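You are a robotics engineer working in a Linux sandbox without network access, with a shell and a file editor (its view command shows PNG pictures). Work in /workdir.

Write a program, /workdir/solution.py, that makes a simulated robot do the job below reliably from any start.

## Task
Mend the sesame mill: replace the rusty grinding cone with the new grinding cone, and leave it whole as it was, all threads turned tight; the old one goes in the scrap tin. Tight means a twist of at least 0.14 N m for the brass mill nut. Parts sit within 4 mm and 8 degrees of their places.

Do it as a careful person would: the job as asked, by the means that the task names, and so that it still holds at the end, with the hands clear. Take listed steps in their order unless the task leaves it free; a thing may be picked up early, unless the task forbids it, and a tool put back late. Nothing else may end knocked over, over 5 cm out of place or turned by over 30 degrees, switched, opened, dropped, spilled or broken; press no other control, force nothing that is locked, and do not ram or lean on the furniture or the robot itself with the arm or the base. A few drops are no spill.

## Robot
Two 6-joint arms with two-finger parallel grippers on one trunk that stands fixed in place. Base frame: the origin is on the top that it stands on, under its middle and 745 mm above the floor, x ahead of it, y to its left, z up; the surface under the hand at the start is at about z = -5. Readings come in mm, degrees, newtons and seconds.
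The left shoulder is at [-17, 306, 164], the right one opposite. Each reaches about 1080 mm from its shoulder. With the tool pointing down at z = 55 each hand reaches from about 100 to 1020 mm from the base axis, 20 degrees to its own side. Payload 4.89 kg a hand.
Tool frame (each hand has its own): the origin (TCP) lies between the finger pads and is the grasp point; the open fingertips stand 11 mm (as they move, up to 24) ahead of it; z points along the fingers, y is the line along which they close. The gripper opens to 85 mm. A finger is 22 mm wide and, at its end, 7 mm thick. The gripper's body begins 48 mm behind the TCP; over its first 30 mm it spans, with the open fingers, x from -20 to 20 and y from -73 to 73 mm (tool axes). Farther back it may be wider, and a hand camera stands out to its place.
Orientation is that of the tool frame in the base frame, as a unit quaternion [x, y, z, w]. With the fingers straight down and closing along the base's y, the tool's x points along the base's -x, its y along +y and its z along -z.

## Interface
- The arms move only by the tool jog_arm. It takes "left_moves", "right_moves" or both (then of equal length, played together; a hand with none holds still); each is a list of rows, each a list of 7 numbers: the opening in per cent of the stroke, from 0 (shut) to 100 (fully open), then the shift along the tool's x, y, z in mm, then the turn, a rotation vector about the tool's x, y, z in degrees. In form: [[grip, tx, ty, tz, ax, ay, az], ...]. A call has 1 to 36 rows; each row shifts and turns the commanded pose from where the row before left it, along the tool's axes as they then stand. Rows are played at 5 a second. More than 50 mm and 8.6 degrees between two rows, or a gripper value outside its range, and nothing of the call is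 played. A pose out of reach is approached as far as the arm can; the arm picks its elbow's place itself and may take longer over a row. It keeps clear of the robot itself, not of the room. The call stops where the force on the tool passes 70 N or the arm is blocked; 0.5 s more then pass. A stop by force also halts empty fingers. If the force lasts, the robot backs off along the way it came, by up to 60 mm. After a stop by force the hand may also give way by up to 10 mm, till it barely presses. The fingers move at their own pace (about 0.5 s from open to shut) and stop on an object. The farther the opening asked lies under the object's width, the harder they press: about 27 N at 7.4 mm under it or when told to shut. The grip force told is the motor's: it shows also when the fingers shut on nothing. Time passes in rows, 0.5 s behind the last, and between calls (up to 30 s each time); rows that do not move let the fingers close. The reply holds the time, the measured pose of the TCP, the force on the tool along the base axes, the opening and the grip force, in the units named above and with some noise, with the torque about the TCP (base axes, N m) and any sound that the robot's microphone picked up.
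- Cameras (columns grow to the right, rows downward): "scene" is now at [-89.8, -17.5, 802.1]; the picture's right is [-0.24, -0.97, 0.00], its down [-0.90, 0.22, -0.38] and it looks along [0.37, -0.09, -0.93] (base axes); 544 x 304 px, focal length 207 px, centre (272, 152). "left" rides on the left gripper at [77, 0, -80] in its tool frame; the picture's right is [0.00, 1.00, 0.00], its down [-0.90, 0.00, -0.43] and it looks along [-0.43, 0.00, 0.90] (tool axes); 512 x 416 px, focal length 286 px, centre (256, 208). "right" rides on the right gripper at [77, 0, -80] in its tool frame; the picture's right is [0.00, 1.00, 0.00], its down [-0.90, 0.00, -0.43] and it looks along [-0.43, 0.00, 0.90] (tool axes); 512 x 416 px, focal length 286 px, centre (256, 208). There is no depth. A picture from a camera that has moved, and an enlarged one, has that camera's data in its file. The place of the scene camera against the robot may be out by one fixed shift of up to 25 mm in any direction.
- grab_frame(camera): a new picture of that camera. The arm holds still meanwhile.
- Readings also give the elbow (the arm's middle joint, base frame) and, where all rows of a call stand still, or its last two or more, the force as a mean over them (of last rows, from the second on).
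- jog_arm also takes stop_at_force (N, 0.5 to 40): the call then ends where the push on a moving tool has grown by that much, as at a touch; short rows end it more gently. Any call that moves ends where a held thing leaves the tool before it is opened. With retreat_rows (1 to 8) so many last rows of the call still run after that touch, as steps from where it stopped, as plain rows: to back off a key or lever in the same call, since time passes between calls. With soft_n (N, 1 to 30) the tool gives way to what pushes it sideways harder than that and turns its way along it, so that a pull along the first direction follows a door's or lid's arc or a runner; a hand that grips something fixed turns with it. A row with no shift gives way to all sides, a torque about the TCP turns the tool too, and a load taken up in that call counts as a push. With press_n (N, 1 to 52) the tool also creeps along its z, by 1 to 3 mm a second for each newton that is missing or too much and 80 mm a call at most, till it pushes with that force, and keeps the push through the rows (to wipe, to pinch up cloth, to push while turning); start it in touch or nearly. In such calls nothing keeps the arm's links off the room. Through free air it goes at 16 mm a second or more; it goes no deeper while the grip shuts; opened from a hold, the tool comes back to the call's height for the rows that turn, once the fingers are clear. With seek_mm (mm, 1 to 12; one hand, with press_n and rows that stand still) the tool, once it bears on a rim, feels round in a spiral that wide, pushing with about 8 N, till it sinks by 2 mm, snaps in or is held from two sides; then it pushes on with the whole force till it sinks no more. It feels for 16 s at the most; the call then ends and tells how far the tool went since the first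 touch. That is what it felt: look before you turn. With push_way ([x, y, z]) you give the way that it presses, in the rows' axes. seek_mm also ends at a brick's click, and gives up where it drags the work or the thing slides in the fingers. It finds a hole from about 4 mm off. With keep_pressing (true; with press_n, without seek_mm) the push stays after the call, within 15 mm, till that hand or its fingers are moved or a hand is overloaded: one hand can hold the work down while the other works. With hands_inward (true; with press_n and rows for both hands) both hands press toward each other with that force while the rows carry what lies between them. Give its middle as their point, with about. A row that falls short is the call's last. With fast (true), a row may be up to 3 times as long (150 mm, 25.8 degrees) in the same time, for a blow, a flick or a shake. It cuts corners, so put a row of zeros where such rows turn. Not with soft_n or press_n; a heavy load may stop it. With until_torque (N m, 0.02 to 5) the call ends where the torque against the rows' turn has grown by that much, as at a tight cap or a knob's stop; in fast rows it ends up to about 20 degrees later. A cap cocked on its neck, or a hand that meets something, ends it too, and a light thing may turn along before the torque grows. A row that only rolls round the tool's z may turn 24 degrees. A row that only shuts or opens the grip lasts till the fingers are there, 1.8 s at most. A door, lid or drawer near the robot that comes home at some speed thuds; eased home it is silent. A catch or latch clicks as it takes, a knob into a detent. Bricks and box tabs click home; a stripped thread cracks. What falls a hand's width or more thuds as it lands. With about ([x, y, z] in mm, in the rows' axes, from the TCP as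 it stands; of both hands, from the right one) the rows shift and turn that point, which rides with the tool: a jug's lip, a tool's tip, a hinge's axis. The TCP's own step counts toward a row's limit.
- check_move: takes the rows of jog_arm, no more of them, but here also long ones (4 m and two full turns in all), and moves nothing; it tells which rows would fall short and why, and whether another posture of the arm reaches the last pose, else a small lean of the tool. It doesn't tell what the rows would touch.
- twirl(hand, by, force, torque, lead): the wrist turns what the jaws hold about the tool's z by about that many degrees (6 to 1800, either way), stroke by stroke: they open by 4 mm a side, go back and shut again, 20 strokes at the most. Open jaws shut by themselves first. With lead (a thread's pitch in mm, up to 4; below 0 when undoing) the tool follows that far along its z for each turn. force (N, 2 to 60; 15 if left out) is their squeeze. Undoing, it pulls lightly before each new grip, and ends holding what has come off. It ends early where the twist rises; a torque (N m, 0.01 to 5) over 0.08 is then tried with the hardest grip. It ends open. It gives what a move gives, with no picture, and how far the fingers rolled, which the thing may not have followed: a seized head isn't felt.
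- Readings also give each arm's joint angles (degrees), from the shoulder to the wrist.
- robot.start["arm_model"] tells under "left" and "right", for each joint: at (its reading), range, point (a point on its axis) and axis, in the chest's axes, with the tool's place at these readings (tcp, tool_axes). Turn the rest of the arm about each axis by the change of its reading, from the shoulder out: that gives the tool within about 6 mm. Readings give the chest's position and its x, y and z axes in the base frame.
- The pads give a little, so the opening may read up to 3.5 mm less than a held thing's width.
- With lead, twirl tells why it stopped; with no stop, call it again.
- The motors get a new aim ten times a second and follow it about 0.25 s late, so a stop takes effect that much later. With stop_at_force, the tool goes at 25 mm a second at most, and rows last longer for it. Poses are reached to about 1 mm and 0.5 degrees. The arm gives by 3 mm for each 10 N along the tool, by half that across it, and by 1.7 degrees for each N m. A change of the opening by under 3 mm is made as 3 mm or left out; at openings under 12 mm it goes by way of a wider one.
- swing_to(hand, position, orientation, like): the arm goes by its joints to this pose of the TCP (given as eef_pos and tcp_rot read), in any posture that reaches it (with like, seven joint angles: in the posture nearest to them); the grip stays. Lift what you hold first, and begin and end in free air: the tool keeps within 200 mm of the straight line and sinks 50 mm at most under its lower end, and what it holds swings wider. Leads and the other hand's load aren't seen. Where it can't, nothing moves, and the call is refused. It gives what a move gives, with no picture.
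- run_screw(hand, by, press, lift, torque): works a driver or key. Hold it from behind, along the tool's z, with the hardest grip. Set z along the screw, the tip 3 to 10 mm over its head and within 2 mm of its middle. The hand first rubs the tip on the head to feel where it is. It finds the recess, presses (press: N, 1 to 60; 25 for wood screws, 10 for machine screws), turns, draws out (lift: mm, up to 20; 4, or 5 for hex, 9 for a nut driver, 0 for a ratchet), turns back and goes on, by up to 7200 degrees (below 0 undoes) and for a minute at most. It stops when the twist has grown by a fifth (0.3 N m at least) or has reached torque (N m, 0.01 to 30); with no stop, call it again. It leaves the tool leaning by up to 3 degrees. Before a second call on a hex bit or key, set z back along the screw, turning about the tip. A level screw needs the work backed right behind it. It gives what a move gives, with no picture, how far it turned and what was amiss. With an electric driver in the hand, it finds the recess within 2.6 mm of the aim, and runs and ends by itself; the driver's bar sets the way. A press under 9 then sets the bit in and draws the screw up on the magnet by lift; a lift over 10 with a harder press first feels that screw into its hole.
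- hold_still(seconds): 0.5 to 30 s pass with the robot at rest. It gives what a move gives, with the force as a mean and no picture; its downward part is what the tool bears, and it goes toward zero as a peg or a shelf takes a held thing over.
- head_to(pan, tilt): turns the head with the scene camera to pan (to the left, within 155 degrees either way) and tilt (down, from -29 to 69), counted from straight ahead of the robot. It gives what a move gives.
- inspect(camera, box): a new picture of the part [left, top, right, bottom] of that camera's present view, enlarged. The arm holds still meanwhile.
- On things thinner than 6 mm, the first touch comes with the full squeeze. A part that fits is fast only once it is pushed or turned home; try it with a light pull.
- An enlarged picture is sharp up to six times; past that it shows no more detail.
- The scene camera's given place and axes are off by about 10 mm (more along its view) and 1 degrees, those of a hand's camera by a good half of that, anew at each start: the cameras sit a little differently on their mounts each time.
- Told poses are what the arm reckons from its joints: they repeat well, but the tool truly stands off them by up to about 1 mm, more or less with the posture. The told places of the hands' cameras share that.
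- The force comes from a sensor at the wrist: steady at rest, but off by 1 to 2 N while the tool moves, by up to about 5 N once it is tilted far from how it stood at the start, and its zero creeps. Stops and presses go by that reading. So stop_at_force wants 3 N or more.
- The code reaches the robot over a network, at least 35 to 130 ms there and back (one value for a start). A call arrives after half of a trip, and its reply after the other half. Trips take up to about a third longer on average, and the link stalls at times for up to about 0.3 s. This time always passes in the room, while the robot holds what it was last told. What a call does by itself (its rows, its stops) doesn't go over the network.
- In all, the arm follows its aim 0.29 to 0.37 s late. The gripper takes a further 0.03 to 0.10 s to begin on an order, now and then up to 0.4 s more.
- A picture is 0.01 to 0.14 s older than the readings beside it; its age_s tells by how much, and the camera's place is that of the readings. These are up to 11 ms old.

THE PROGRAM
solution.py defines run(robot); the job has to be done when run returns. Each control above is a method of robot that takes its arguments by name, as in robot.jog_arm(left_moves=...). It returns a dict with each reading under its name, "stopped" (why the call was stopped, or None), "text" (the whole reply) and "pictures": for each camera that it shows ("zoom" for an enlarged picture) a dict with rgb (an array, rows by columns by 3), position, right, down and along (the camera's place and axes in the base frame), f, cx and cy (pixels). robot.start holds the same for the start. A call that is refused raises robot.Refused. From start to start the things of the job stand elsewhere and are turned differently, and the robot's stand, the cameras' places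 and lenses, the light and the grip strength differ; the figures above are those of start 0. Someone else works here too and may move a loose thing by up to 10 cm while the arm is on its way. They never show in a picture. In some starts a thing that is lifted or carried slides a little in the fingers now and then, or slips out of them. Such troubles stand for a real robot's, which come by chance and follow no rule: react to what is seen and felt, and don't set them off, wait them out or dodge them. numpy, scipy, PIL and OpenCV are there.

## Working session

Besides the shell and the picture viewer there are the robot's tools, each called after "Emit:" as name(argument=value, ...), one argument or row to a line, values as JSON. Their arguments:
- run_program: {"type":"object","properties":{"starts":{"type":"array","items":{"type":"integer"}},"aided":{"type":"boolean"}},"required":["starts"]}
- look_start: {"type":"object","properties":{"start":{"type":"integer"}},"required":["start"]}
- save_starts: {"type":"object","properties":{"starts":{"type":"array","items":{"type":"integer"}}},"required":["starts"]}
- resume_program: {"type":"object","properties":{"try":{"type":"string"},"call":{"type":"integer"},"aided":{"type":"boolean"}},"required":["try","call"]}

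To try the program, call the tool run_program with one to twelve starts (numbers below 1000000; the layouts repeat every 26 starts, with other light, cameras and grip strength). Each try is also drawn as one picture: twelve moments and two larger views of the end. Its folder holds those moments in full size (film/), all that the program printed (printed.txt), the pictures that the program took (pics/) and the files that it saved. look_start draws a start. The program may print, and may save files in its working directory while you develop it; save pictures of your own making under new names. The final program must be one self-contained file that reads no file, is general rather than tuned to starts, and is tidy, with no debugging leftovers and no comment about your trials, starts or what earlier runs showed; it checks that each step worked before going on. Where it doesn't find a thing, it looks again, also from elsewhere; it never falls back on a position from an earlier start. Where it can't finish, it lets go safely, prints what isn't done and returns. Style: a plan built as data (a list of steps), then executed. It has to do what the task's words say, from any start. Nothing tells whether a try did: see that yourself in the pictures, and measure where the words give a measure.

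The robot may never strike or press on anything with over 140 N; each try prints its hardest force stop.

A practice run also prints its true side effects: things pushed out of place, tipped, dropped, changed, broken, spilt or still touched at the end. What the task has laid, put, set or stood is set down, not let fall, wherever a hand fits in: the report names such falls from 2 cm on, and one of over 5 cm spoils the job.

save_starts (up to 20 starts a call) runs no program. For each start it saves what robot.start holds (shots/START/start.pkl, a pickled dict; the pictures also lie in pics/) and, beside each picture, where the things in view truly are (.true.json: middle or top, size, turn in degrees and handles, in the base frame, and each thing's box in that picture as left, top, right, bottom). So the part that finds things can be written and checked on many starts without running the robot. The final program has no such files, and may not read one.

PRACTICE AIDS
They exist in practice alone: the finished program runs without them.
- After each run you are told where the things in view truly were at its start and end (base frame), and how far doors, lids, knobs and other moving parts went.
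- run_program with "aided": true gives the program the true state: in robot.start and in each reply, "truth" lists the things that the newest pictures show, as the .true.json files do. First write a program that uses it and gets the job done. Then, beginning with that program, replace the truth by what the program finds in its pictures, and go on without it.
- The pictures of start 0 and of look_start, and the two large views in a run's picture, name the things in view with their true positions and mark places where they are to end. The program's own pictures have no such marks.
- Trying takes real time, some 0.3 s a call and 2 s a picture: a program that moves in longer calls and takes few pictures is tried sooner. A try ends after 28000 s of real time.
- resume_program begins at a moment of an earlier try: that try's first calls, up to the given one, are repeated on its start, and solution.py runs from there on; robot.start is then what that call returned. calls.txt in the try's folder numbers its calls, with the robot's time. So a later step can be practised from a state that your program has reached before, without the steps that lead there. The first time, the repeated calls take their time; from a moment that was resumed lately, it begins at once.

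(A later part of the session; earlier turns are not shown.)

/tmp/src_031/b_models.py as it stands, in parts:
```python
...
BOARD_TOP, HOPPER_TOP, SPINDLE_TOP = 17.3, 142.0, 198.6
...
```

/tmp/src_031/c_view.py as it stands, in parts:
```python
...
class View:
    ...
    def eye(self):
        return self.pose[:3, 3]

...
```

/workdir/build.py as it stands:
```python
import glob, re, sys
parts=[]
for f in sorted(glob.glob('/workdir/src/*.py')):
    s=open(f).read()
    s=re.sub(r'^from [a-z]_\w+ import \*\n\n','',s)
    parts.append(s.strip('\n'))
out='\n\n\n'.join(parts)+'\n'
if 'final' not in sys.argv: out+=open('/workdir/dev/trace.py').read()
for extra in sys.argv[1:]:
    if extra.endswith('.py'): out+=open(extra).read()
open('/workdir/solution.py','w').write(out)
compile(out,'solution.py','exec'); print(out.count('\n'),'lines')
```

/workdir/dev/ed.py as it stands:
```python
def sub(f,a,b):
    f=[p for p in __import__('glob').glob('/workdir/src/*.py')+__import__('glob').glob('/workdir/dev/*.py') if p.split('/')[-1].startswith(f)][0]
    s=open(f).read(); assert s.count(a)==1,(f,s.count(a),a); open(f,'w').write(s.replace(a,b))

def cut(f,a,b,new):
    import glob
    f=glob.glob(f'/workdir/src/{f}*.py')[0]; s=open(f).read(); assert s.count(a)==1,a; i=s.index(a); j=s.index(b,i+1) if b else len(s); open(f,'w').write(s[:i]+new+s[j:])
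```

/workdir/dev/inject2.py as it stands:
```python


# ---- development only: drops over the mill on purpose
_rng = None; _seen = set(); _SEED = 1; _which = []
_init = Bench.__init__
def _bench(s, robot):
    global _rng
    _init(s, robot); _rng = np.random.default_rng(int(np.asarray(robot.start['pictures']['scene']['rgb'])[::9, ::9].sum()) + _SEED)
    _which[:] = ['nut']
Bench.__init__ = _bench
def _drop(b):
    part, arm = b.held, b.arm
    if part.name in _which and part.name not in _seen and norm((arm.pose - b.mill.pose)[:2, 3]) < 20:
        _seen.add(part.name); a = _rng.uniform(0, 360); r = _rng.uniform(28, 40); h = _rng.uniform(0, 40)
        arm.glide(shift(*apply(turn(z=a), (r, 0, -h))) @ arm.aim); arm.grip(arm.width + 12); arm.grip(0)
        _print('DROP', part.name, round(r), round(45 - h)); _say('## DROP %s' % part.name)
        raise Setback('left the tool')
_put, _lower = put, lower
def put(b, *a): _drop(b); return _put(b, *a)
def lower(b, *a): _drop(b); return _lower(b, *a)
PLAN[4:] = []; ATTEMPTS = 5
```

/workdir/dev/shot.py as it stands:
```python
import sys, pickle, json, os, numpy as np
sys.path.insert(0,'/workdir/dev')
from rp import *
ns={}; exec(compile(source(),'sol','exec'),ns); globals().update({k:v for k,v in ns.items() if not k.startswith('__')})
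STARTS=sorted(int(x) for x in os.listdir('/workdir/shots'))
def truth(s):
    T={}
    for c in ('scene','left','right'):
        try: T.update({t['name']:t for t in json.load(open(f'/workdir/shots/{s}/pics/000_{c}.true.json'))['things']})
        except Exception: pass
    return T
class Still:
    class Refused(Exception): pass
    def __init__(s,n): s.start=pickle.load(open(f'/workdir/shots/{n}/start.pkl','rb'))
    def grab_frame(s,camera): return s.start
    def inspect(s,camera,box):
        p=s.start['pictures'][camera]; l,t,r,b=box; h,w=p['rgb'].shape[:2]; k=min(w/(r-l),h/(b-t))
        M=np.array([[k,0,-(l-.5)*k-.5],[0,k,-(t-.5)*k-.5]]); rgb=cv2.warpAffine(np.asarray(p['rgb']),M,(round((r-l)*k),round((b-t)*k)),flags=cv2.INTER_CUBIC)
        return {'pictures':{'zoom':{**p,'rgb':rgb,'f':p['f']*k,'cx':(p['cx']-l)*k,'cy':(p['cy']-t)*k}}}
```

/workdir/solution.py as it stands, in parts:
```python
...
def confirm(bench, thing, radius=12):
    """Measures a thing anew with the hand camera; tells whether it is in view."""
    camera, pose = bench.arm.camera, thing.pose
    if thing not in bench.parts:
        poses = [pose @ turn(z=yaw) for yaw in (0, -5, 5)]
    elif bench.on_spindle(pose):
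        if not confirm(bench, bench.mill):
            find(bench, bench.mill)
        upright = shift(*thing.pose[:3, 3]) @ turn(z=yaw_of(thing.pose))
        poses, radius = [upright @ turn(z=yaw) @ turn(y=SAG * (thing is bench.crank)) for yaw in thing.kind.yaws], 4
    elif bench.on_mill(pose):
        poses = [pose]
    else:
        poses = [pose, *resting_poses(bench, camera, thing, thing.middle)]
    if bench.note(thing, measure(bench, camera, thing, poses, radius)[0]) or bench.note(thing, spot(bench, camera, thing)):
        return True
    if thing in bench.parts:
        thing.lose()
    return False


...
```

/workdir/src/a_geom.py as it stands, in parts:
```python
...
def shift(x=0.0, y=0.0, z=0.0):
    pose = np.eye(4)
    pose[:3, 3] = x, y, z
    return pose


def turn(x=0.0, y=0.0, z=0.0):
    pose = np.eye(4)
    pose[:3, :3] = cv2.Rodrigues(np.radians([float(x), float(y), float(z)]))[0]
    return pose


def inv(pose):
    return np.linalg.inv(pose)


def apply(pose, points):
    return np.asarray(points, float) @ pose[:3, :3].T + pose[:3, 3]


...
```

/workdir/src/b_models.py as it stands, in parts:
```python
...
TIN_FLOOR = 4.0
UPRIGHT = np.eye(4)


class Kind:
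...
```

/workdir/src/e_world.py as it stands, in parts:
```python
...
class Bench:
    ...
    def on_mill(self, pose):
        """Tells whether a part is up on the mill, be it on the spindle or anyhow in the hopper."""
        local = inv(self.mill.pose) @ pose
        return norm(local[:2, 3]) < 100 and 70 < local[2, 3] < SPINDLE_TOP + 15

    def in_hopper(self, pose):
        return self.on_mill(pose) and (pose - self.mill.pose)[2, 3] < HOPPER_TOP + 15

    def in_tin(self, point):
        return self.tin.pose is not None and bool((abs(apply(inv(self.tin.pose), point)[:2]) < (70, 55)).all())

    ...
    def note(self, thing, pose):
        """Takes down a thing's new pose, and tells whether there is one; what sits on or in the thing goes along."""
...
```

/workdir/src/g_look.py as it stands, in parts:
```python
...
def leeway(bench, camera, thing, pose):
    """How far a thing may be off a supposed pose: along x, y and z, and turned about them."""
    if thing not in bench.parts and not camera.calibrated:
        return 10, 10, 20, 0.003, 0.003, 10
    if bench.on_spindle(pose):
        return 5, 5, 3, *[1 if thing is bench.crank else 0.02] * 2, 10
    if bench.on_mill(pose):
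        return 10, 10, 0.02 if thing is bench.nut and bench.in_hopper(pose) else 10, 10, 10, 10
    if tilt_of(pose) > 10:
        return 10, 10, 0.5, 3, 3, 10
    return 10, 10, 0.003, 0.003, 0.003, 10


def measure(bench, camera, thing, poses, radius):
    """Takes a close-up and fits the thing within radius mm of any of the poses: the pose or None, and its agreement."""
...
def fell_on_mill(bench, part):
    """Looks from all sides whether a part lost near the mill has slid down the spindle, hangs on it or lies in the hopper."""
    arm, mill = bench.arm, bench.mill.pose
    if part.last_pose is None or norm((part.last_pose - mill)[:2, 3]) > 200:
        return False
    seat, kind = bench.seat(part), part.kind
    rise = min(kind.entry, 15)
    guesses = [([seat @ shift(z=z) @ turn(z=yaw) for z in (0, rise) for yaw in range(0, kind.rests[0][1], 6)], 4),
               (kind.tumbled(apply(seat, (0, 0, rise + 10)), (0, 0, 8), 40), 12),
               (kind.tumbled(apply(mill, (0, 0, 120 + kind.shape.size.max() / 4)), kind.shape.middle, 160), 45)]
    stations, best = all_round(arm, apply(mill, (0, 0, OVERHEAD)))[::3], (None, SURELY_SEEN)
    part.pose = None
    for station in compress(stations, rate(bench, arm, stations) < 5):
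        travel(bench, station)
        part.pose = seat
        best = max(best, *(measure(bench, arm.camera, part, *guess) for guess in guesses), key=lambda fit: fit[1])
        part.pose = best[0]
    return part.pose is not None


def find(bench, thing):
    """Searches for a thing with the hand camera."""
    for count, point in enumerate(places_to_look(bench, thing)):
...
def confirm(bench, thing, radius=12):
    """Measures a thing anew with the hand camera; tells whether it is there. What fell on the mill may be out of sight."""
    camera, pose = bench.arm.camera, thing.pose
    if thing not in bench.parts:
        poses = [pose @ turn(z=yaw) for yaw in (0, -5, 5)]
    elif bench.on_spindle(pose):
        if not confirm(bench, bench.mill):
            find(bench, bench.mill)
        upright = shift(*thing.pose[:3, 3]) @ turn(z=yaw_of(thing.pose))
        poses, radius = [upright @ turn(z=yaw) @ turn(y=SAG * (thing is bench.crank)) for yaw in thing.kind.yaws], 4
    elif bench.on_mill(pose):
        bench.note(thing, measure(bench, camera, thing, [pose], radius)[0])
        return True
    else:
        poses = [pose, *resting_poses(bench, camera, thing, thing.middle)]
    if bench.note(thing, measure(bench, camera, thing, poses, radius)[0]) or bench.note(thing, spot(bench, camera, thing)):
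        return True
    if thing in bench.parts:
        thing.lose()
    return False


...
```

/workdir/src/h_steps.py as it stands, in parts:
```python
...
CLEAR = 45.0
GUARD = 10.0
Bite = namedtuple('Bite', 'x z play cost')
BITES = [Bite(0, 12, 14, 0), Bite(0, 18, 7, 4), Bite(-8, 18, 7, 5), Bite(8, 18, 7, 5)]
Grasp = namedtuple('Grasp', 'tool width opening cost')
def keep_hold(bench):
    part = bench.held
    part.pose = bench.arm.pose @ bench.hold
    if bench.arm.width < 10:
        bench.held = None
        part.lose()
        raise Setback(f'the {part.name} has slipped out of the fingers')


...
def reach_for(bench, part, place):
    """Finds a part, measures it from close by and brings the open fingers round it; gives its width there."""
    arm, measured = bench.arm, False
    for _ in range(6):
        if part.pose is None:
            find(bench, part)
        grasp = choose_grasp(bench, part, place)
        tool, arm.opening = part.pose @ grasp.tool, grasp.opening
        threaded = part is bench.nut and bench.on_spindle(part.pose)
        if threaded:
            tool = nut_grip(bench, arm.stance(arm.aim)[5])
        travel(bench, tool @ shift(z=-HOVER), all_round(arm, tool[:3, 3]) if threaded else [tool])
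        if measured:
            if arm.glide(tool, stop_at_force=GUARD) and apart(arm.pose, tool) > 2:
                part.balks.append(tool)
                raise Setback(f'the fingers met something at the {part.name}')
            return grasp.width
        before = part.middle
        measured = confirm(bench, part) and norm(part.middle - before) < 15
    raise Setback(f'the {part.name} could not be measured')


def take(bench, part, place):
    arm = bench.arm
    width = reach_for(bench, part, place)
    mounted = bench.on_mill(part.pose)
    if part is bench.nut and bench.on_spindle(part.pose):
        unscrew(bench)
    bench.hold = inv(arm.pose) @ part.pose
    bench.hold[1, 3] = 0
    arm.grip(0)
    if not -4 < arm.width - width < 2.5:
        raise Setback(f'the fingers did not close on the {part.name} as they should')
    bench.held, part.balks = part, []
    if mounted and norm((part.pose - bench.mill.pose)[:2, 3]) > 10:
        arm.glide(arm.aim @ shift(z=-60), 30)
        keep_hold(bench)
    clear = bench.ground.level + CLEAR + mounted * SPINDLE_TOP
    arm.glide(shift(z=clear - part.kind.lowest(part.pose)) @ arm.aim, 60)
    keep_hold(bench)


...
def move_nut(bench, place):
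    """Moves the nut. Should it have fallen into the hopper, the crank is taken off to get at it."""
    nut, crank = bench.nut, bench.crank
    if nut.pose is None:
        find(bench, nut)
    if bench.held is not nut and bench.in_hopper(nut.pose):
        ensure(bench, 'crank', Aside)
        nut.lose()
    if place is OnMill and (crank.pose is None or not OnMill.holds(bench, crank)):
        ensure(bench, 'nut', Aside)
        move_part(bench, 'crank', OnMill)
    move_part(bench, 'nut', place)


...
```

```bash
cd /workdir; sed -n '/DROP/,$p' runs/030_start13/log.txt | grep -E "measure\(\w+, nut|TRUE brass|^> find|choose_grasp\(nut|##|confirm\(nut\) =|inspect" | sed -E 's/measure\((\w+), nut, .*\.\.([0-9]+)\], ([0-9]+)\)/m \1 n\2 r\3/' | cut -c1-160 | head -50; grep -m1 "TRUE sesame mill " runs/030_start13/log.txt
```

```text
## DROP nut
## Setback: left the tool.
> find(nut)
     #111 inspect {'camera': 'left', 'box': [134, 72, 243, 160]} 
  m left n50 r35 = [None, 0.06]
     #112 inspect {'camera': 'left', 'box': [315, 0, 419, 84]} 
  m left n50 r35 = [None, 0.23]
     #113 inspect {'camera': 'left', 'box': [226, 108, 314, 179]} 
  measure(left, nut, [(182.30 64.57 175.66 y-67.7 t0.0), (182.30 64.57 182.96 y-67.7 t0.0)], 4) = [None, 0.15]
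     #114 inspect {'camera': 'left', 'box': [209, 94, 330, 192]} 
  m left n19 r12 = [None, 0.32]
     #115 inspect {'camera': 'left', 'box': [175, 49, 356, 197]} 
  m left n106 r45 = [None, 0.00]
     #116 inspect {'camera': 'scene', 'box': [76, 40, 294, 161]} 
     #117 inspect {'camera': 'scene', 'box': [76, 137, 294, 258]} 
     #118 inspect {'camera': 'scene', 'box': [250, 40, 468, 161]} 
     #119 inspect {'camera': 'scene', 'box': [250, 137, 468, 258]} 
     #120 inspect {'camera': 'scene', 'box': [360, 78, 450, 128]} 
  m scene n50 r35 = [None, 0.17]
     #121 inspect {'camera': 'scene', 'box': [202, 128, 293, 178]} 
  m scene n50 r35 = [None, 0.27]
     #122 inspect {'camera': 'scene', 'box': [216, 141, 307, 192]} 
  m scene n50 r35 = [None, 0.28]
     #123 inspect {'camera': 'scene', 'box': [350, 62, 441, 113]} 
  m scene n50 r35 = [None, 0.21]
     #126 inspect {'camera': 'left', 'box': [313, 45, 427, 138]} 
  m left n50 r35 = [None, 0.35]
     #127 inspect {'camera': 'left', 'box': [169, 107, 277, 194]} 
  m left n50 r35 = [None, 0.00]
     #128 inspect {'camera': 'left', 'box': [303, 127, 406, 211]} 
  m left n50 r35 = [None, 0.18]
     #129 inspect {'camera': 'left', 'box': [91, 150, 188, 228]} 
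  m left n50 r35 = [None, 0.09]
     #130 inspect {'camera': 'left', 'box': [263, 213, 349, 282]} 
  measure(left, nut, [(182.30 64.57 175.66 y-67.7 t0.0), (182.30 64.57 182.96 y-67.7 t0.0)], 4) = [None, 0.14]
     #131 inspect {'camera': 'left', 'box': [256, 210, 356, 291]} 
  m left n19 r12 = [None, 0.17]
     #132 inspect {'camera': 'left', 'box': [216, 145, 373, 272]} 
  m left n106 r45 = [None, 0.10]
     #135 inspect {'camera': 'left', 'box': [259, 0, 365, 86]} 
  m left n50 r35 = [None, 0.28]
     #136 inspect {'camera': 'left', 'box': [264, 42, 378, 135]} 
  m left n50 r35 = [None, 0.40]
     #137 inspect {'camera': 'left', 'box': [387, 210, 473, 281]} 
  m left n50 r35 = [None, 0.06]
     #138 inspect {'camera': 'left', 'box': [334, 200, 422, 271]} 
  m left n50 r35 = [None, 0.07]
     #139 inspect {'camera': 'left', 'box': [427, 0, 512, 69]} 
  measure(left, nut, [(182.30 64.57 175.66 y-67.7 t0.0), (182.30 64.57 182.96 y-67.7 t0.0)], 4) = [None, 0.11]
     #140 inspect {'camera': 'left', 'box': [422, 0, 512, 73]} 
          TRUE sesame mill ([183.0, 64.0, 91.0], -67.0, 0)
```

```bash
cd /workdir; sed -n '/DROP/,$p' runs/030_start13/log.txt | grep -E "measure\(\w+, nut|TRUE brass|^> find|choose_grasp\(nut|##|confirm\(nut\) =|inspect" | sed -E 's/measure\((\w+), nut, .*\.\.([0-9]+)\], ([0-9]+)\)/m \1 n\2 r\3/' | cut -c1-160 | tail -12; python dev/rp.py raw 30 13 160 161 162 163
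```

```text
     #150 inspect {'camera': 'right', 'box': [84, 0, 431, 282]} 
     #152 inspect {'camera': 'right', 'box': [123, 81, 338, 256]} 
     #154 inspect {'camera': 'right', 'box': [115, 0, 441, 265]} 
     #156 inspect {'camera': 'right', 'box': [111, 49, 394, 279]} 
     #158 inspect {'camera': 'right', 'box': [107, 37, 404, 278]} 
     #160 inspect {'camera': 'right', 'box': [110, 48, 395, 279]} 
     #162 inspect {'camera': 'right', 'box': [108, 40, 403, 279]} 
## Setback: the hand has no room to take the nut.
## Setback: the hand has no room to take the nut.
## Setback: the hand has no room to take the nut.
## Not done: unscrew the nut and lay it aside.
## calls 163 cpu 81Traceback (most recent call last):
  File "/workdir/dev/rp.py", line 57, in <module>
    im=cv2.resize(list(unpack(rec[n][2])['pictures'].values())[0]['rgb'],None,fx=k,fy=k,interpolation=cv2.INTER_AREA); cv2.putText(im,f'#{n}',(5,15),0,.5,(255,0,0),1); ims.append(im)
                  ~~~~~~~~~~~~~~~~~~~~~~~~~~~~~~~~~~~~~~~~~~~~^^^
IndexError: list index out of range
```

View /tmp/m.png

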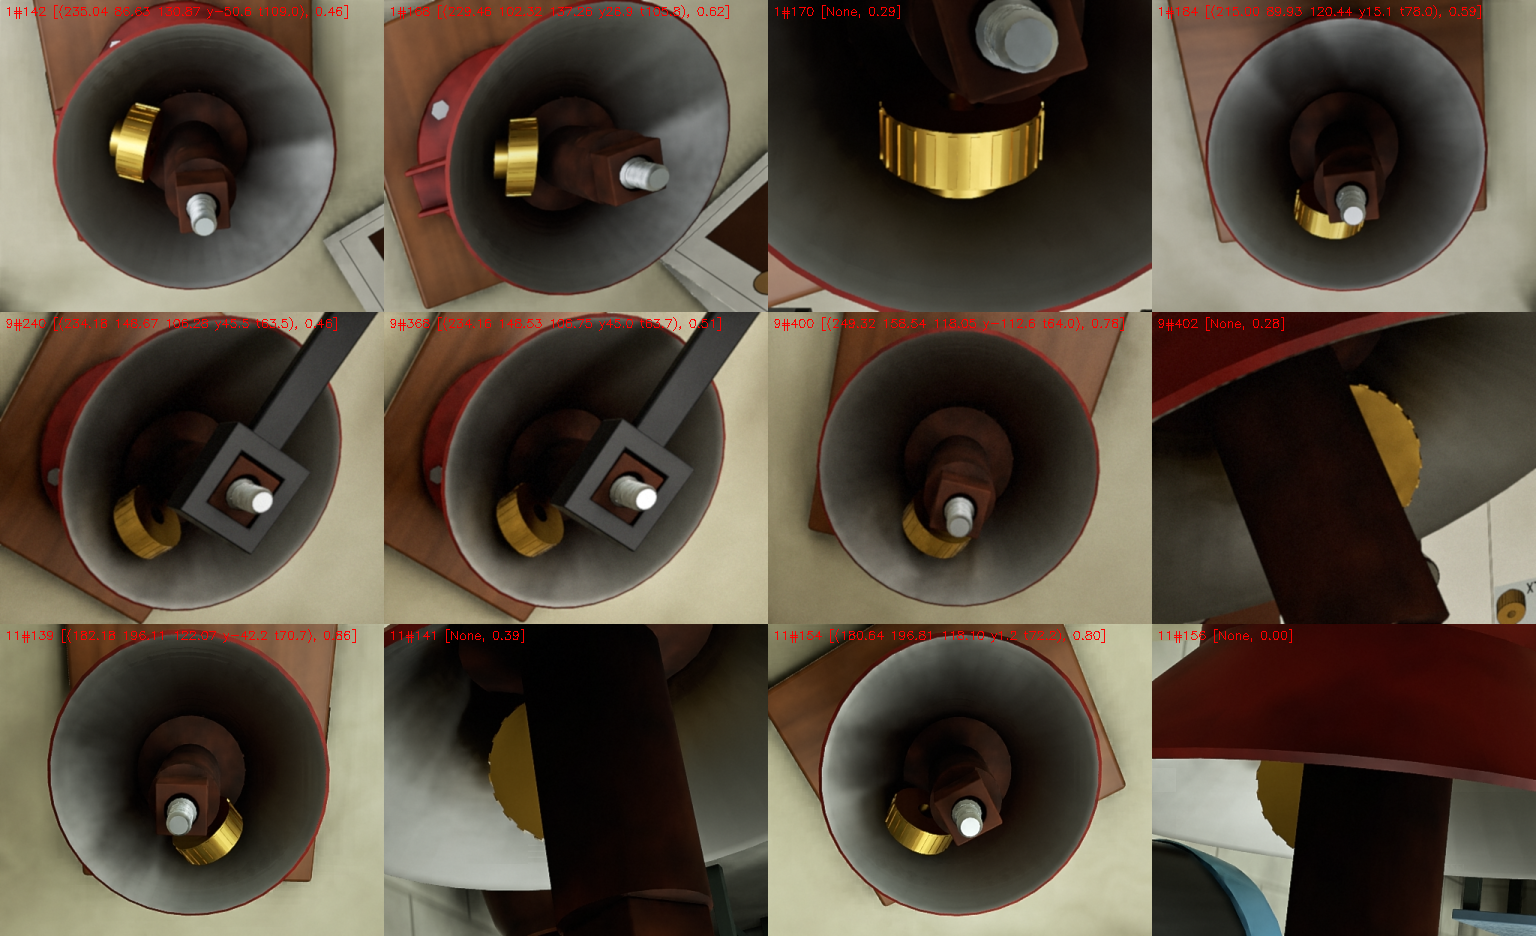

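```bash
cd /workdir; sed -n '/DROP/,$p' runs/030_start13/log.txt | grep -E "measure\(\w+, nut|TRUE brass|^> find|choose_grasp\(nut|##|confirm\(nut\) =|inspect" | sed -E 's/measure\((\w+), nut, .*\.\.([0-9]+)\], ([0-9]+)\)/m \1 n\2 r\3/' | cut -c1-160 | tail -22 | head -10; grep "TRUE brass" runs/030_start13/log.txt | tail -2;  python dev/rp.py raw 30 13 115 132 141
```

```text
  m left n106 r45 = [None, 0.40]
     #144 inspect {'camera': 'left', 'box': [308, 140, 405, 219]} 
  m left n50 r35 = [(245.18 128.01 5.54 y-157.1 t81.1), 0.50]
     #145 inspect {'camera': 'left', 'box': [292, 110, 395, 193]} 
  m left n50 r35 = [None, 0.28]
     #146 inspect {'camera': 'left', 'box': [331, 65, 446, 159]} 
  m left n50 r35 = [None, 0.20]
     #147 inspect {'camera': 'left', 'box': [385, 32, 506, 131]} 
  m left n50 r35 = [None, 0.28]
## Setback: the hand has no room to take the nut.
          TRUE brass mill nut ([203.0, 93.0, 213.0], -54.0, 0)
          TRUE brass mill nut ([197.0, 81.0, 124.0], 3.0, 83)
```

View /tmp/m.png

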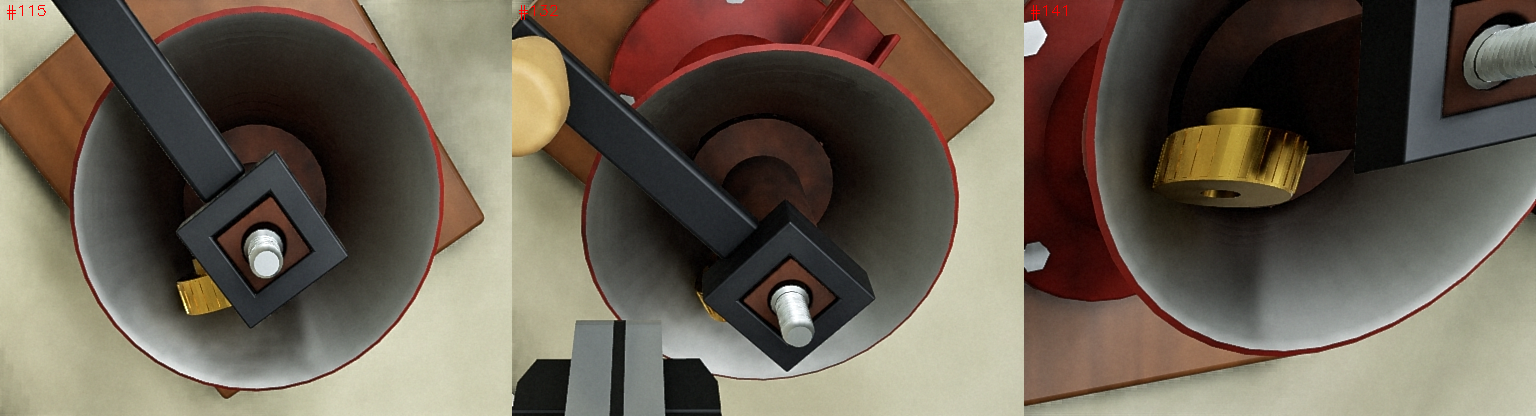

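```bash
cd /workdir; python - <<'E'
import sys; sys.path.insert(0,'dev')
from ed import *
sub('g_','''        part.pose = best[0]
    return part.pose is not None
''','''        part.pose = best[0]
    if bench.wedged(part):
        x, y, _ = apply(inv(mill), part.middle)
        part.pose = mill @ turn(z=np.degrees(np.arctan2(y, x))) @ WEDGED
    return part.pose is not None
''')
sub('g_','''        return 10, 10, 0.02 if thing is bench.nut and bench.in_hopper(pose) else 10, 10, 10, 10
''','''        return 10, 10, 0.02 if bench.wedged(thing, pose) else 10, 10, 10, 10
''')
sub('g_','''    if bench.wedged(part):''','''    if bench.wedged(part, part.pose):''')
sub('g_','''    elif bench.on_mill(pose):
        bench.note(thing, measure(bench, camera, thing, [pose], radius)[0])
        return True
''','''    elif bench.on_mill(pose):
        poses = [pose]
''')
sub('g_','''tells whether it is there. What fell on the mill may be out of sight."""''','''tells whether it is in view."""''')
cut('e_','    def in_hopper','    def in_tin','''    def wedged(self, part, pose):
        """Tells whether this is the nut, fallen in between the cone and the hopper's wall."""
        return part is self.nut and pose is not None and self.on_mill(pose) and (pose - self.mill.pose)[2, 3] < HOPPER_TOP + 15

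''')
sub('b_','''UPRIGHT = np.eye(4)
''','''UPRIGHT = np.eye(4)
WEDGED = shift(35, 0, 127) @ turn(y=-90)
''')
sub('h_','bench.in_hopper(nut.pose):','bench.wedged(nut, nut.pose):')
sub('h_','''        if measured:
''','''        if measured or bench.wedged(part, part.pose):
''')
sub('h_','''    if not -4 < arm.width - width < 2.5:''','''    if not (EMPTY if bench.wedged(part, part.pose) else width - 4) < arm.width < width + 2.5:''')
sub('h_','bench.arm.width < 10:','bench.arm.width < EMPTY:')
sub('h_','GUARD = 10.0\n','GUARD = 10.0\nEMPTY = 7.0\n')
E
python build.py dev/inject2.py; cat dev/kin.py
```

```text
2029 lines
"""kinematic dry run with perfect perception: kin.py [drop] starts..."""
import sys,time; sys.path.insert(0,'/workdir/dev')
from shot import *
from multiprocessing import Pool
cv2.setNumThreads(1)
NAMES={'mill':('sesame mill',0),'scrap tin':('scrap tin',0),'leaflet':('sesame mill leaflet',0),'new cone':('new grinding cone',0)}
LEAF={0:(-155,-313,98),3:(-197,-178,98),16:(-188,-230,87)}
def true_poses(s):
    T=truth(s); P={}; m=T['sesame mill']; z=m['centre'][2]-99.5
    for n,(k,_) in NAMES.items():
        if k not in T: continue
        t=T[k]; c=t.get('centre',t.get('top')); a=turn(z=t['yaw'])
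        if n=='new cone' and t.get('tilt',0)>10: a=turn(z={69:-117.6,147:3.5,43:-173}.get(s,t['yaw']-70))@turn(y=t['tilt'])@turn(z=22.5)
        P[n]=KINDS[n].laid(a,c,z) if n!='leaflet' else shift(c[0],c[1],z)@a
    if 'leaflet' not in P and s%26 in LEAF: x,y,a=LEAF[s%26]; P['leaflet']=shift(x,y,z)@turn(z=a)
    for n in ('nut','crank','rusty cone'): P[n]=P['mill']@shift(z=KINDS[n].seat)
    return P
class Kin(Still):
    def __init__(s,n):
        super().__init__(n); s.P=true_poses(n); s.pose={}; s.t=0; s.held=None
        for h in ('left','right'):
            p=shift(*s.start[h+'_eef_pos']); p[:3,:3]=Rotation.from_quat(s.start[h+'_tcp_rot']).as_matrix(); s.pose[h]=p
    def head_to(s,**k): return {}
    def jog_arm(s,**k):
        h='left' if 'left_moves' in k else 'right'
        for r in k[h+'_moves']: s.pose[h]=s.pose[h]@shift(*r[1:4])@turn(*r[4:]); s.t+=.2
        p=s.pose[h]; w=r[0]*.85; s.t+=.7
        if s.held and s.held[2]==h:
            s.P[s.held[0]]=p@s.held[1]
            if w>s.held[3]: s.held=None
        elif not s.held:
            d,n,W=min((norm(apply(s.P[n],(x,0,z))-apply(p,(0,0,15))),n,W) for n in ('nut','crank','rusty cone','new cone') if n in s.P for x,z,W,_,_ in KINDS[n].waists)
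            if w<W and d<12: s.held=n,inv(p)@s.P[n],h,W
        g=bool(s.held) and s.held[2]==h
        return {'stopped':None,h+'_eef_pos':p[:3,3],h+'_tcp_rot':Rotation.from_matrix(p[:3,:3]).as_quat(),h+'_grip_width':s.held[3] if g else w,h+'_moment':[0,0,.3*g]}
def dry(job,verbose=False):
    s,seed=job; out=[]; N={'print':lambda *a:out.append(a[0][:60]) if not a[0].startswith(('Done','The nut')) else None}; exec(compile(source(),'sol','exec'),N); rob=Kin(s); t0=time.process_time(); rng=np.random.default_rng(seed)
    def sees(b,cam,t):
        if t.name not in rob.P: return False
        v=N['View'].__new__(N['View']); v.camera=cam; v.told=cam.carrier()@cam.mount; v.f=cam.f; v.centre=cam.centre; v.rgb=np.zeros((*cam.size[::-1],1)); v.screens=b.screens(cam,t)
        return N['exposure'](v,t.kind.shape,rob.P[t.name])>.6 or (t in (b.leaflet,b.mill,b.tin) and cam is b.head)
    N['spot']=lambda b,c,t: rob.P[t.name] if sees(b,c,t) else None
    N['measure']=lambda b,c,t,*a: (N['spot'](b,c,t),.7)
    N['match']=lambda *a: (rob.P['mill'],.7); N['fit_camera']=lambda *a,**k:(np.eye(4),rob.P['mill']); N['agreement']=lambda *a:.7
    N['Bench'].close_up=lambda *a:None; N['Ground'].update=lambda *a:None; pic=N['Bench'].picture; N['Bench'].picture=lambda b,c,*a: pic(b,c,*a) if c is b.head else None
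    def mh(b): N['keep_hold'](b); return True
    N['measure_hold']=mh; N['comes_off']=lambda *a:True
    def lower(b,tool,e): b.arm.glide(tool); return True
    N['lower']=lower; lg=N['let_go']; info=[]; B=[]
    def let_go(b):
        info.append('%s%s%.0f/%.0f'%(b.arm.name[0].upper(),b.held.name[:2],N['slant'](b.hold),N['slant'](b.arm.pose))); p=b.held; lg(b)
        if p is b.nut and b.on_spindle(p.pose): rob.P['nut']=b.seat(p)
    N['let_go']=let_go; jog=N['Arm'].jog; least=[99,'']
    cal=N['calibrate']
    def calibrate(b,*a):
        B.append(b); return cal(b,*a)
    N['calibrate']=calibrate
    put=N['put']; count=[rng.integers(6) if seed else -1]
    def putter(b,part,place):
        count[0]-=1
        if count[0]==-1:
            g=b.ground; gap=np.min([t.distance(g.points+15*UP) for t in b.standing([part])],0); gap=np.minimum(gap,MAST.distance(g.points+15*UP)); gap=np.where(signed_distance(~g.bare)>5,gap,0)
            while True:
                c=rng.choice(g.points[(gap>10)&(norm(g.points-(rob.P['new cone']+rob.P['mill']+rob.P['scrap tin'])[:3,3]/3)<280)]); r=rng.integers(len(part.kind.rests))
                p=part.kind.laid(turn(z=rng.uniform(0,360))@part.kind.rests[r][0],c,b.floor(c))
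                if look_up(gap,apply(p,part.kind.shape.points)).min()>3: break
            rob.P[part.name]=p; rob.held=None; b.arm.jog([b.arm.aim]); info.append('<%s%s r%d>'%(part.name[:3],c[:2].astype(int),r))
        return put(b,part,place)
    N['put']=putter
    if verbose: return N,rob,B,out
    try: N['run'](rob)
    except Exception as e: import traceback; out.append(traceback.format_exc()[-500:])
    return '%s %.0fs cpu%.0f %s %s'%(job,rob.t,time.process_time()-t0,' '.join(i for k,i in enumerate(info) if not i.endswith(tuple(c+x for c in 'ure' for x in ('0/0','0/4'))) or k==0),sorted(o[:45] for o in set(out) if 'slipped' not in o) or '')
if __name__=='__main__':
    A=[a for a in sys.argv[1:] if a!='drop']; jobs=[tuple(map(int,(a+':0').split(':')[:2])) for a in A] or [(s,s+1+int(os.environ.get('SEED',0)) if 'drop' in sys.argv else 0) for s in STARTS if s<=52 and s!=26 or s%26]
    for r in Pool(2).imap(dry,jobs): print(r,flush=True)
```

Emit:
run_program(
  starts=[1,4,9,11,13,21,7,15],
  aided=true,
)

```text
start 1: the program ran to its end; ended at 326 s after 191 calls; force stops 0; side effects: none; picture: runs/032_start1/film.png
truly, at the start (base frame, mm): sesame mill middle [243.0, 110.0, 97.0], turned -32.0 degrees; new grinding cone middle [273.0, -101.0, 47.0], turned 35.0 degrees; mill crank middle [280.0, 87.0, 185.0], turned -32.0 degrees; brass mill nut middle [243.0, 110.0, 189.0], turned -32.0 degrees; rusty grinding cone middle [244.0, 110.0, 130.0], turned -32.0 degrees; scrap tin top [25.0, -173.0, 1.0], turned -93.0 degrees; sesame mill leaflet middle [486.0, 325.0, 130.0], turned -93.0 degrees
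truly, at the end (base frame, mm): sesame mill middle [262.0, 133.0, 97.0], turned -44.0 degrees; new grinding cone middle [273.0, -101.0, 47.0], turned 35.0 degrees; mill crank middle [441.0, -60.0, 19.0], turned -30.0 degrees; brass mill nut middle [494.0, -222.0, 5.0], turned 7.0 degrees; rusty grinding cone middle [262.0, 133.0, 130.0], turned -47.0 degrees; scrap tin top [25.0, -173.0, 1.0], turned -93.0 degrees; shed crock middle [558.0, -421.0, 73.0], turned -88.0 degrees; scrap tin middle [25.0, -173.0, 12.0], turned -93.0 degrees
DROP nut 38 25
Setback: left the tool.
calls 191 cpu 79

start 4: the program ran to its end; ended at 894 s after 662 calls; force stops 0; side effects: none; picture: runs/032_start4/film.png
truly, at the start (base frame, mm): sesame mill middle [278.0, 78.0, 92.0], turned -74.0 degrees; new grinding cone middle [272.0, -105.0, 42.0], turned -3.0 degrees; mill crank middle [290.0, 36.0, 180.0], turned -74.0 degrees; brass mill nut middle [278.0, 78.0, 184.0], turned -74.0 degrees; rusty grinding cone middle [278.0, 78.0, 125.0], turned -74.0 degrees; scrap tin top [61.0, -162.0, -4.0], turned -103.0 degrees; sesame mill leaflet middle [485.0, 443.0, 125.0], turned -78.0 degrees
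truly, at the end (base frame, mm): sesame mill middle [264.0, 73.0, 92.0], turned -76.0 degrees; new grinding cone middle [272.0, -105.0, 42.0], turned -3.0 degrees; mill crank middle [420.0, -157.0, 14.0], turned -90.0 degrees; brass mill nut middle [281.0, 82.0, 118.0], turned 59.0 degrees; rusty grinding cone middle [540.0, -41.0, 11.0], turned 151.0 degrees; scrap tin top [61.0, -162.0, -4.0], turned -103.0 degrees; scrap tin middle [61.0, -162.0, 7.0], turned -103.0 degrees
DROP nut 29 14
Setback: left the tool.
Setback: the nut is nowhere to be seen.
Setback: the nut is nowhere to be seen.
Setback: the nut is nowhere to be seen.
Setback: the nut is nowhere to be seen.
Not done: unscrew the nut and lay it aside.
calls 662 cpu 387

start 9: the program ran to its end; ended at 336 s after 181 calls; force stops 0; side effects: none; picture: runs/032_start9/film.png
truly, at the start (base frame, mm): sesame mill middle [234.0, 130.0, 93.0], turned -107.0 degrees; new grinding cone middle [256.0, -69.0, 43.0], turned 142.0 degrees; mill crank middle [221.0, 89.0, 181.0], turned -107.0 degrees; brass mill nut middle [234.0, 130.0, 185.0], turned -107.0 degrees; rusty grinding cone middle [234.0, 130.0, 126.0], turned -107.0 degrees; scrap tin top [122.0, -147.0, -3.0], turned -113.0 degrees; sesame mill leaflet middle [479.0, 391.0, 126.0], turned -82.0 degrees
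truly, at the end (base frame, mm): sesame mill middle [234.0, 130.0, 93.0], turned -107.0 degrees; new grinding cone middle [256.0, -69.0, 43.0], turned 142.0 degrees; mill crank middle [405.0, -112.0, 15.0], turned -90.0 degrees; brass mill nut middle [420.0, 31.0, 1.0], turned 113.0 degrees; rusty grinding cone middle [234.0, 130.0, 126.0], turned -107.0 degrees; scrap tin top [122.0, -147.0, -3.0], turned -113.0 degrees; scrap tin middle [122.0, -147.0, 8.0], turned -113.0 degrees; sesame mill leaflet middle [479.0, 391.0, 126.0], turned -82.0 degrees; shed crock middle [567.0, -426.0, 69.0], turned -88.0 degrees
DROP nut 31 25
Setback: left the tool.
calls 181 cpu 79

start 11: the program ran to its end; ended at 370 s after 193 calls; force stops 0; side effects: none; picture: runs/032_start11/film.png
truly, at the start (base frame, mm): sesame mill middle [209.0, 183.0, 94.0], turned -55.0 degrees; new grinding cone middle [275.0, -48.0, 45.0], turned -98.0 degrees; mill crank middle [234.0, 147.0, 182.0], turned -55.0 degrees; brass mill nut middle [209.0, 183.0, 187.0], turned -55.0 degrees; rusty grinding cone middle [209.0, 183.0, 128.0], turned -55.0 degrees; scrap tin top [89.0, -185.0, -1.0], turned -108.0 degrees; sesame mill leaflet middle [486.0, 365.0, 127.0], turned -93.0 degrees
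truly, at the end (base frame, mm): sesame mill middle [218.0, 169.0, 94.0], turned -48.0 degrees; new grinding cone middle [275.0, -48.0, 45.0], turned -98.0 degrees; mill crank middle [420.0, -96.0, 17.0], turned -90.0 degrees; brass mill nut middle [193.0, 175.0, 121.0], turned -157.0 degrees; rusty grinding cone middle [219.0, 169.0, 128.0], turned -45.0 degrees; scrap tin top [89.0, -185.0, -1.0], turned -108.0 degrees; sesame mill leaflet middle [486.0, 365.0, 127.0], turned -93.0 degrees
DROP nut 32 29
Setback: left the tool.
Setback: stopped in row 6 (right hand): the held thing left the tool; the commanded pose is now the measured one.
Setback: the hand has no room to take the nut.
Setback: the hand has no room to take the nut.
Setback: the hand has no room to take the nut.
Not done: unscrew the nut and lay it aside.
calls 193 cpu 79

start 13: the program ran to its end; ended at 442 s after 238 calls; force stops 0; side effects: none; picture: runs/032_start13/film.png
truly, at the start (base frame, mm): sesame mill middle [183.0, 64.0, 91.0], turned -67.0 degrees; new grinding cone middle [145.0, -153.0, 42.0], turned 37.0 degrees; mill crank middle [199.0, 24.0, 179.0], turned -67.0 degrees; brass mill nut middle [183.0, 64.0, 184.0], turned -67.0 degrees; rusty grinding cone middle [183.0, 64.0, 125.0], turned -67.0 degrees; scrap tin top [7.0, -191.0, -4.0], turned -66.0 degrees; sesame mill leaflet middle [437.0, 222.0, 124.0], turned -85.0 degrees; shed crock middle [509.0, -538.0, 68.0], turned -87.0 degrees
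truly, at the end (base frame, mm): sesame mill middle [183.0, 64.0, 91.0], turned -67.0 degrees; new grinding cone middle [145.0, -153.0, 42.0], turned 37.0 degrees; mill crank middle [300.0, -188.0, 14.0], turned -90.0 degrees; brass mill nut middle [405.0, -175.0, 0.0], turned -98.0 degrees; rusty grinding cone middle [182.0, 64.0, 125.0], turned -67.0 degrees; scrap tin top [7.0, -191.0, -4.0], turned -66.0 degrees; shed crock middle [509.0, -538.0, 68.0], turned -87.0 degrees; scrap tin middle [7.0, -191.0, 7.0], turned -66.0 degrees
DROP nut 35 16
Setback: left the tool.
calls 238 cpu 101

start 21: the program ran to its end; ended at 317 s after 178 calls; force stops 0; side effects: none; picture: runs/032_start21/film.png
truly, at the start (base frame, mm): sesame mill middle [184.0, 54.0, 99.0], turned -136.0 degrees; new grinding cone middle [220.0, -111.0, 49.0], turned 106.0 degrees; mill crank middle [153.0, 24.0, 187.0], turned -136.0 degrees; brass mill nut middle [184.0, 54.0, 191.0], turned -136.0 degrees; rusty grinding cone middle [184.0, 54.0, 133.0], turned -136.0 degrees; scrap tin top [85.0, -220.0, 3.0], turned -113.0 degrees; shed crock middle [557.0, -460.0, 75.0], turned -91.0 degrees; sesame mill leaflet middle [485.0, 359.0, 132.0], turned -97.0 degrees
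truly, at the end (base frame, mm): sesame mill middle [203.0, 37.0, 99.0], turned -148.0 degrees; new grinding cone middle [220.0, -111.0, 49.0], turned 106.0 degrees; mill crank middle [384.0, -61.0, 21.0], turned -120.0 degrees; brass mill nut middle [180.0, 40.0, 132.0], turned -37.0 degrees; rusty grinding cone middle [204.0, 36.0, 132.0], turned -90.0 degrees; scrap tin top [85.0, -220.0, 3.0], turned -113.0 degrees; scrap tin middle [85.0, -220.0, 14.0], turned -113.0 degrees; shed crock middle [557.0, -460.0, 75.0], turned -91.0 degrees
DROP nut 38 21
Setback: left the tool.
Setback: the hand has no room to set the nut down.
Setback: the hand has no room to set the nut down.
Setback: the hand has no room to set the nut down.
Setback: the hand has no room to set the nut down.
Not done: unscrew the nut and lay it aside.
calls 178 cpu 76

start 7: the program ran to its end; ended at 1090 s after 801 calls; force stops 0; side effects: none; picture: runs/032_start7/film.png
truly, at the start (base frame, mm): sesame mill middle [206.0, 224.0, 92.0], turned -145.0 degrees; new grinding cone middle [191.0, -120.0, 42.0], turned 10.0 degrees; mill crank middle [171.0, 198.0, 180.0], turned -145.0 degrees; brass mill nut middle [206.0, 224.0, 184.0], turned -145.0 degrees; rusty grinding cone middle [206.0, 224.0, 125.0], turned -145.0 degrees; scrap tin top [48.0, -158.0, -4.0], turned -64.0 degrees; sesame mill leaflet middle [444.0, 242.0, 125.0], turned -95.0 degrees
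truly, at the end (base frame, mm): sesame mill middle [206.0, 224.0, 92.0], turned -145.0 degrees; new grinding cone middle [191.0, -120.0, 42.0], turned 10.0 degrees; mill crank middle [171.0, 198.0, 180.0], turned -145.0 degrees; brass mill nut middle [207.0, 249.0, 119.0], turned -130.0 degrees; rusty grinding cone middle [206.0, 223.0, 125.0], turned -145.0 degrees; scrap tin top [48.0, -158.0, -4.0], turned -64.0 degrees; shed crock middle [529.0, -451.0, 68.0], turned -91.0 degrees
DROP nut 39 19
Setback: left the tool.
Setback: the nut is nowhere to be seen.
Setback: the nut is nowhere to be seen.
Setback: the nut is nowhere to be seen.
Setback: the nut is nowhere to be seen.
Not done: unscrew the nut and lay it aside.
calls 801 cpu 517

start 15: the program ran to its end; ended at 423 s after 224 calls; force stops 0; side effects: none; picture: runs/032_start15/film.png
truly, at the start (base frame, mm): sesame mill middle [220.0, 219.0, 95.0], turned -74.0 degrees; new grinding cone middle [193.0, -51.0, 46.0], turned 108.0 degrees; mill crank middle [232.0, 177.0, 184.0], turned -74.0 degrees; brass mill nut middle [220.0, 219.0, 188.0], turned -74.0 degrees; rusty grinding cone middle [220.0, 219.0, 129.0], turned -74.0 degrees; scrap tin top [94.0, -205.0, 0.0], turned -73.0 degrees
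truly, at the end (base frame, mm): sesame mill middle [220.0, 219.0, 95.0], turned -74.0 degrees; new grinding cone middle [193.0, -51.0, 46.0], turned 108.0 degrees; mill crank middle [345.0, 8.0, 18.0], turned -90.0 degrees; brass mill nut middle [465.0, -24.0, 4.0], turned -114.0 degrees; rusty grinding cone middle [219.0, 219.0, 129.0], turned -74.0 degrees; scrap tin top [94.0, -205.0, 0.0], turned -73.0 degrees; shed crock middle [525.0, -462.0, 72.0], turned -94.0 degrees; scrap tin middle [94.0, -205.0, 11.0], turned -73.0 degrees
DROP nut 31 27
Setback: left the tool.
calls 224 cpu 92
```

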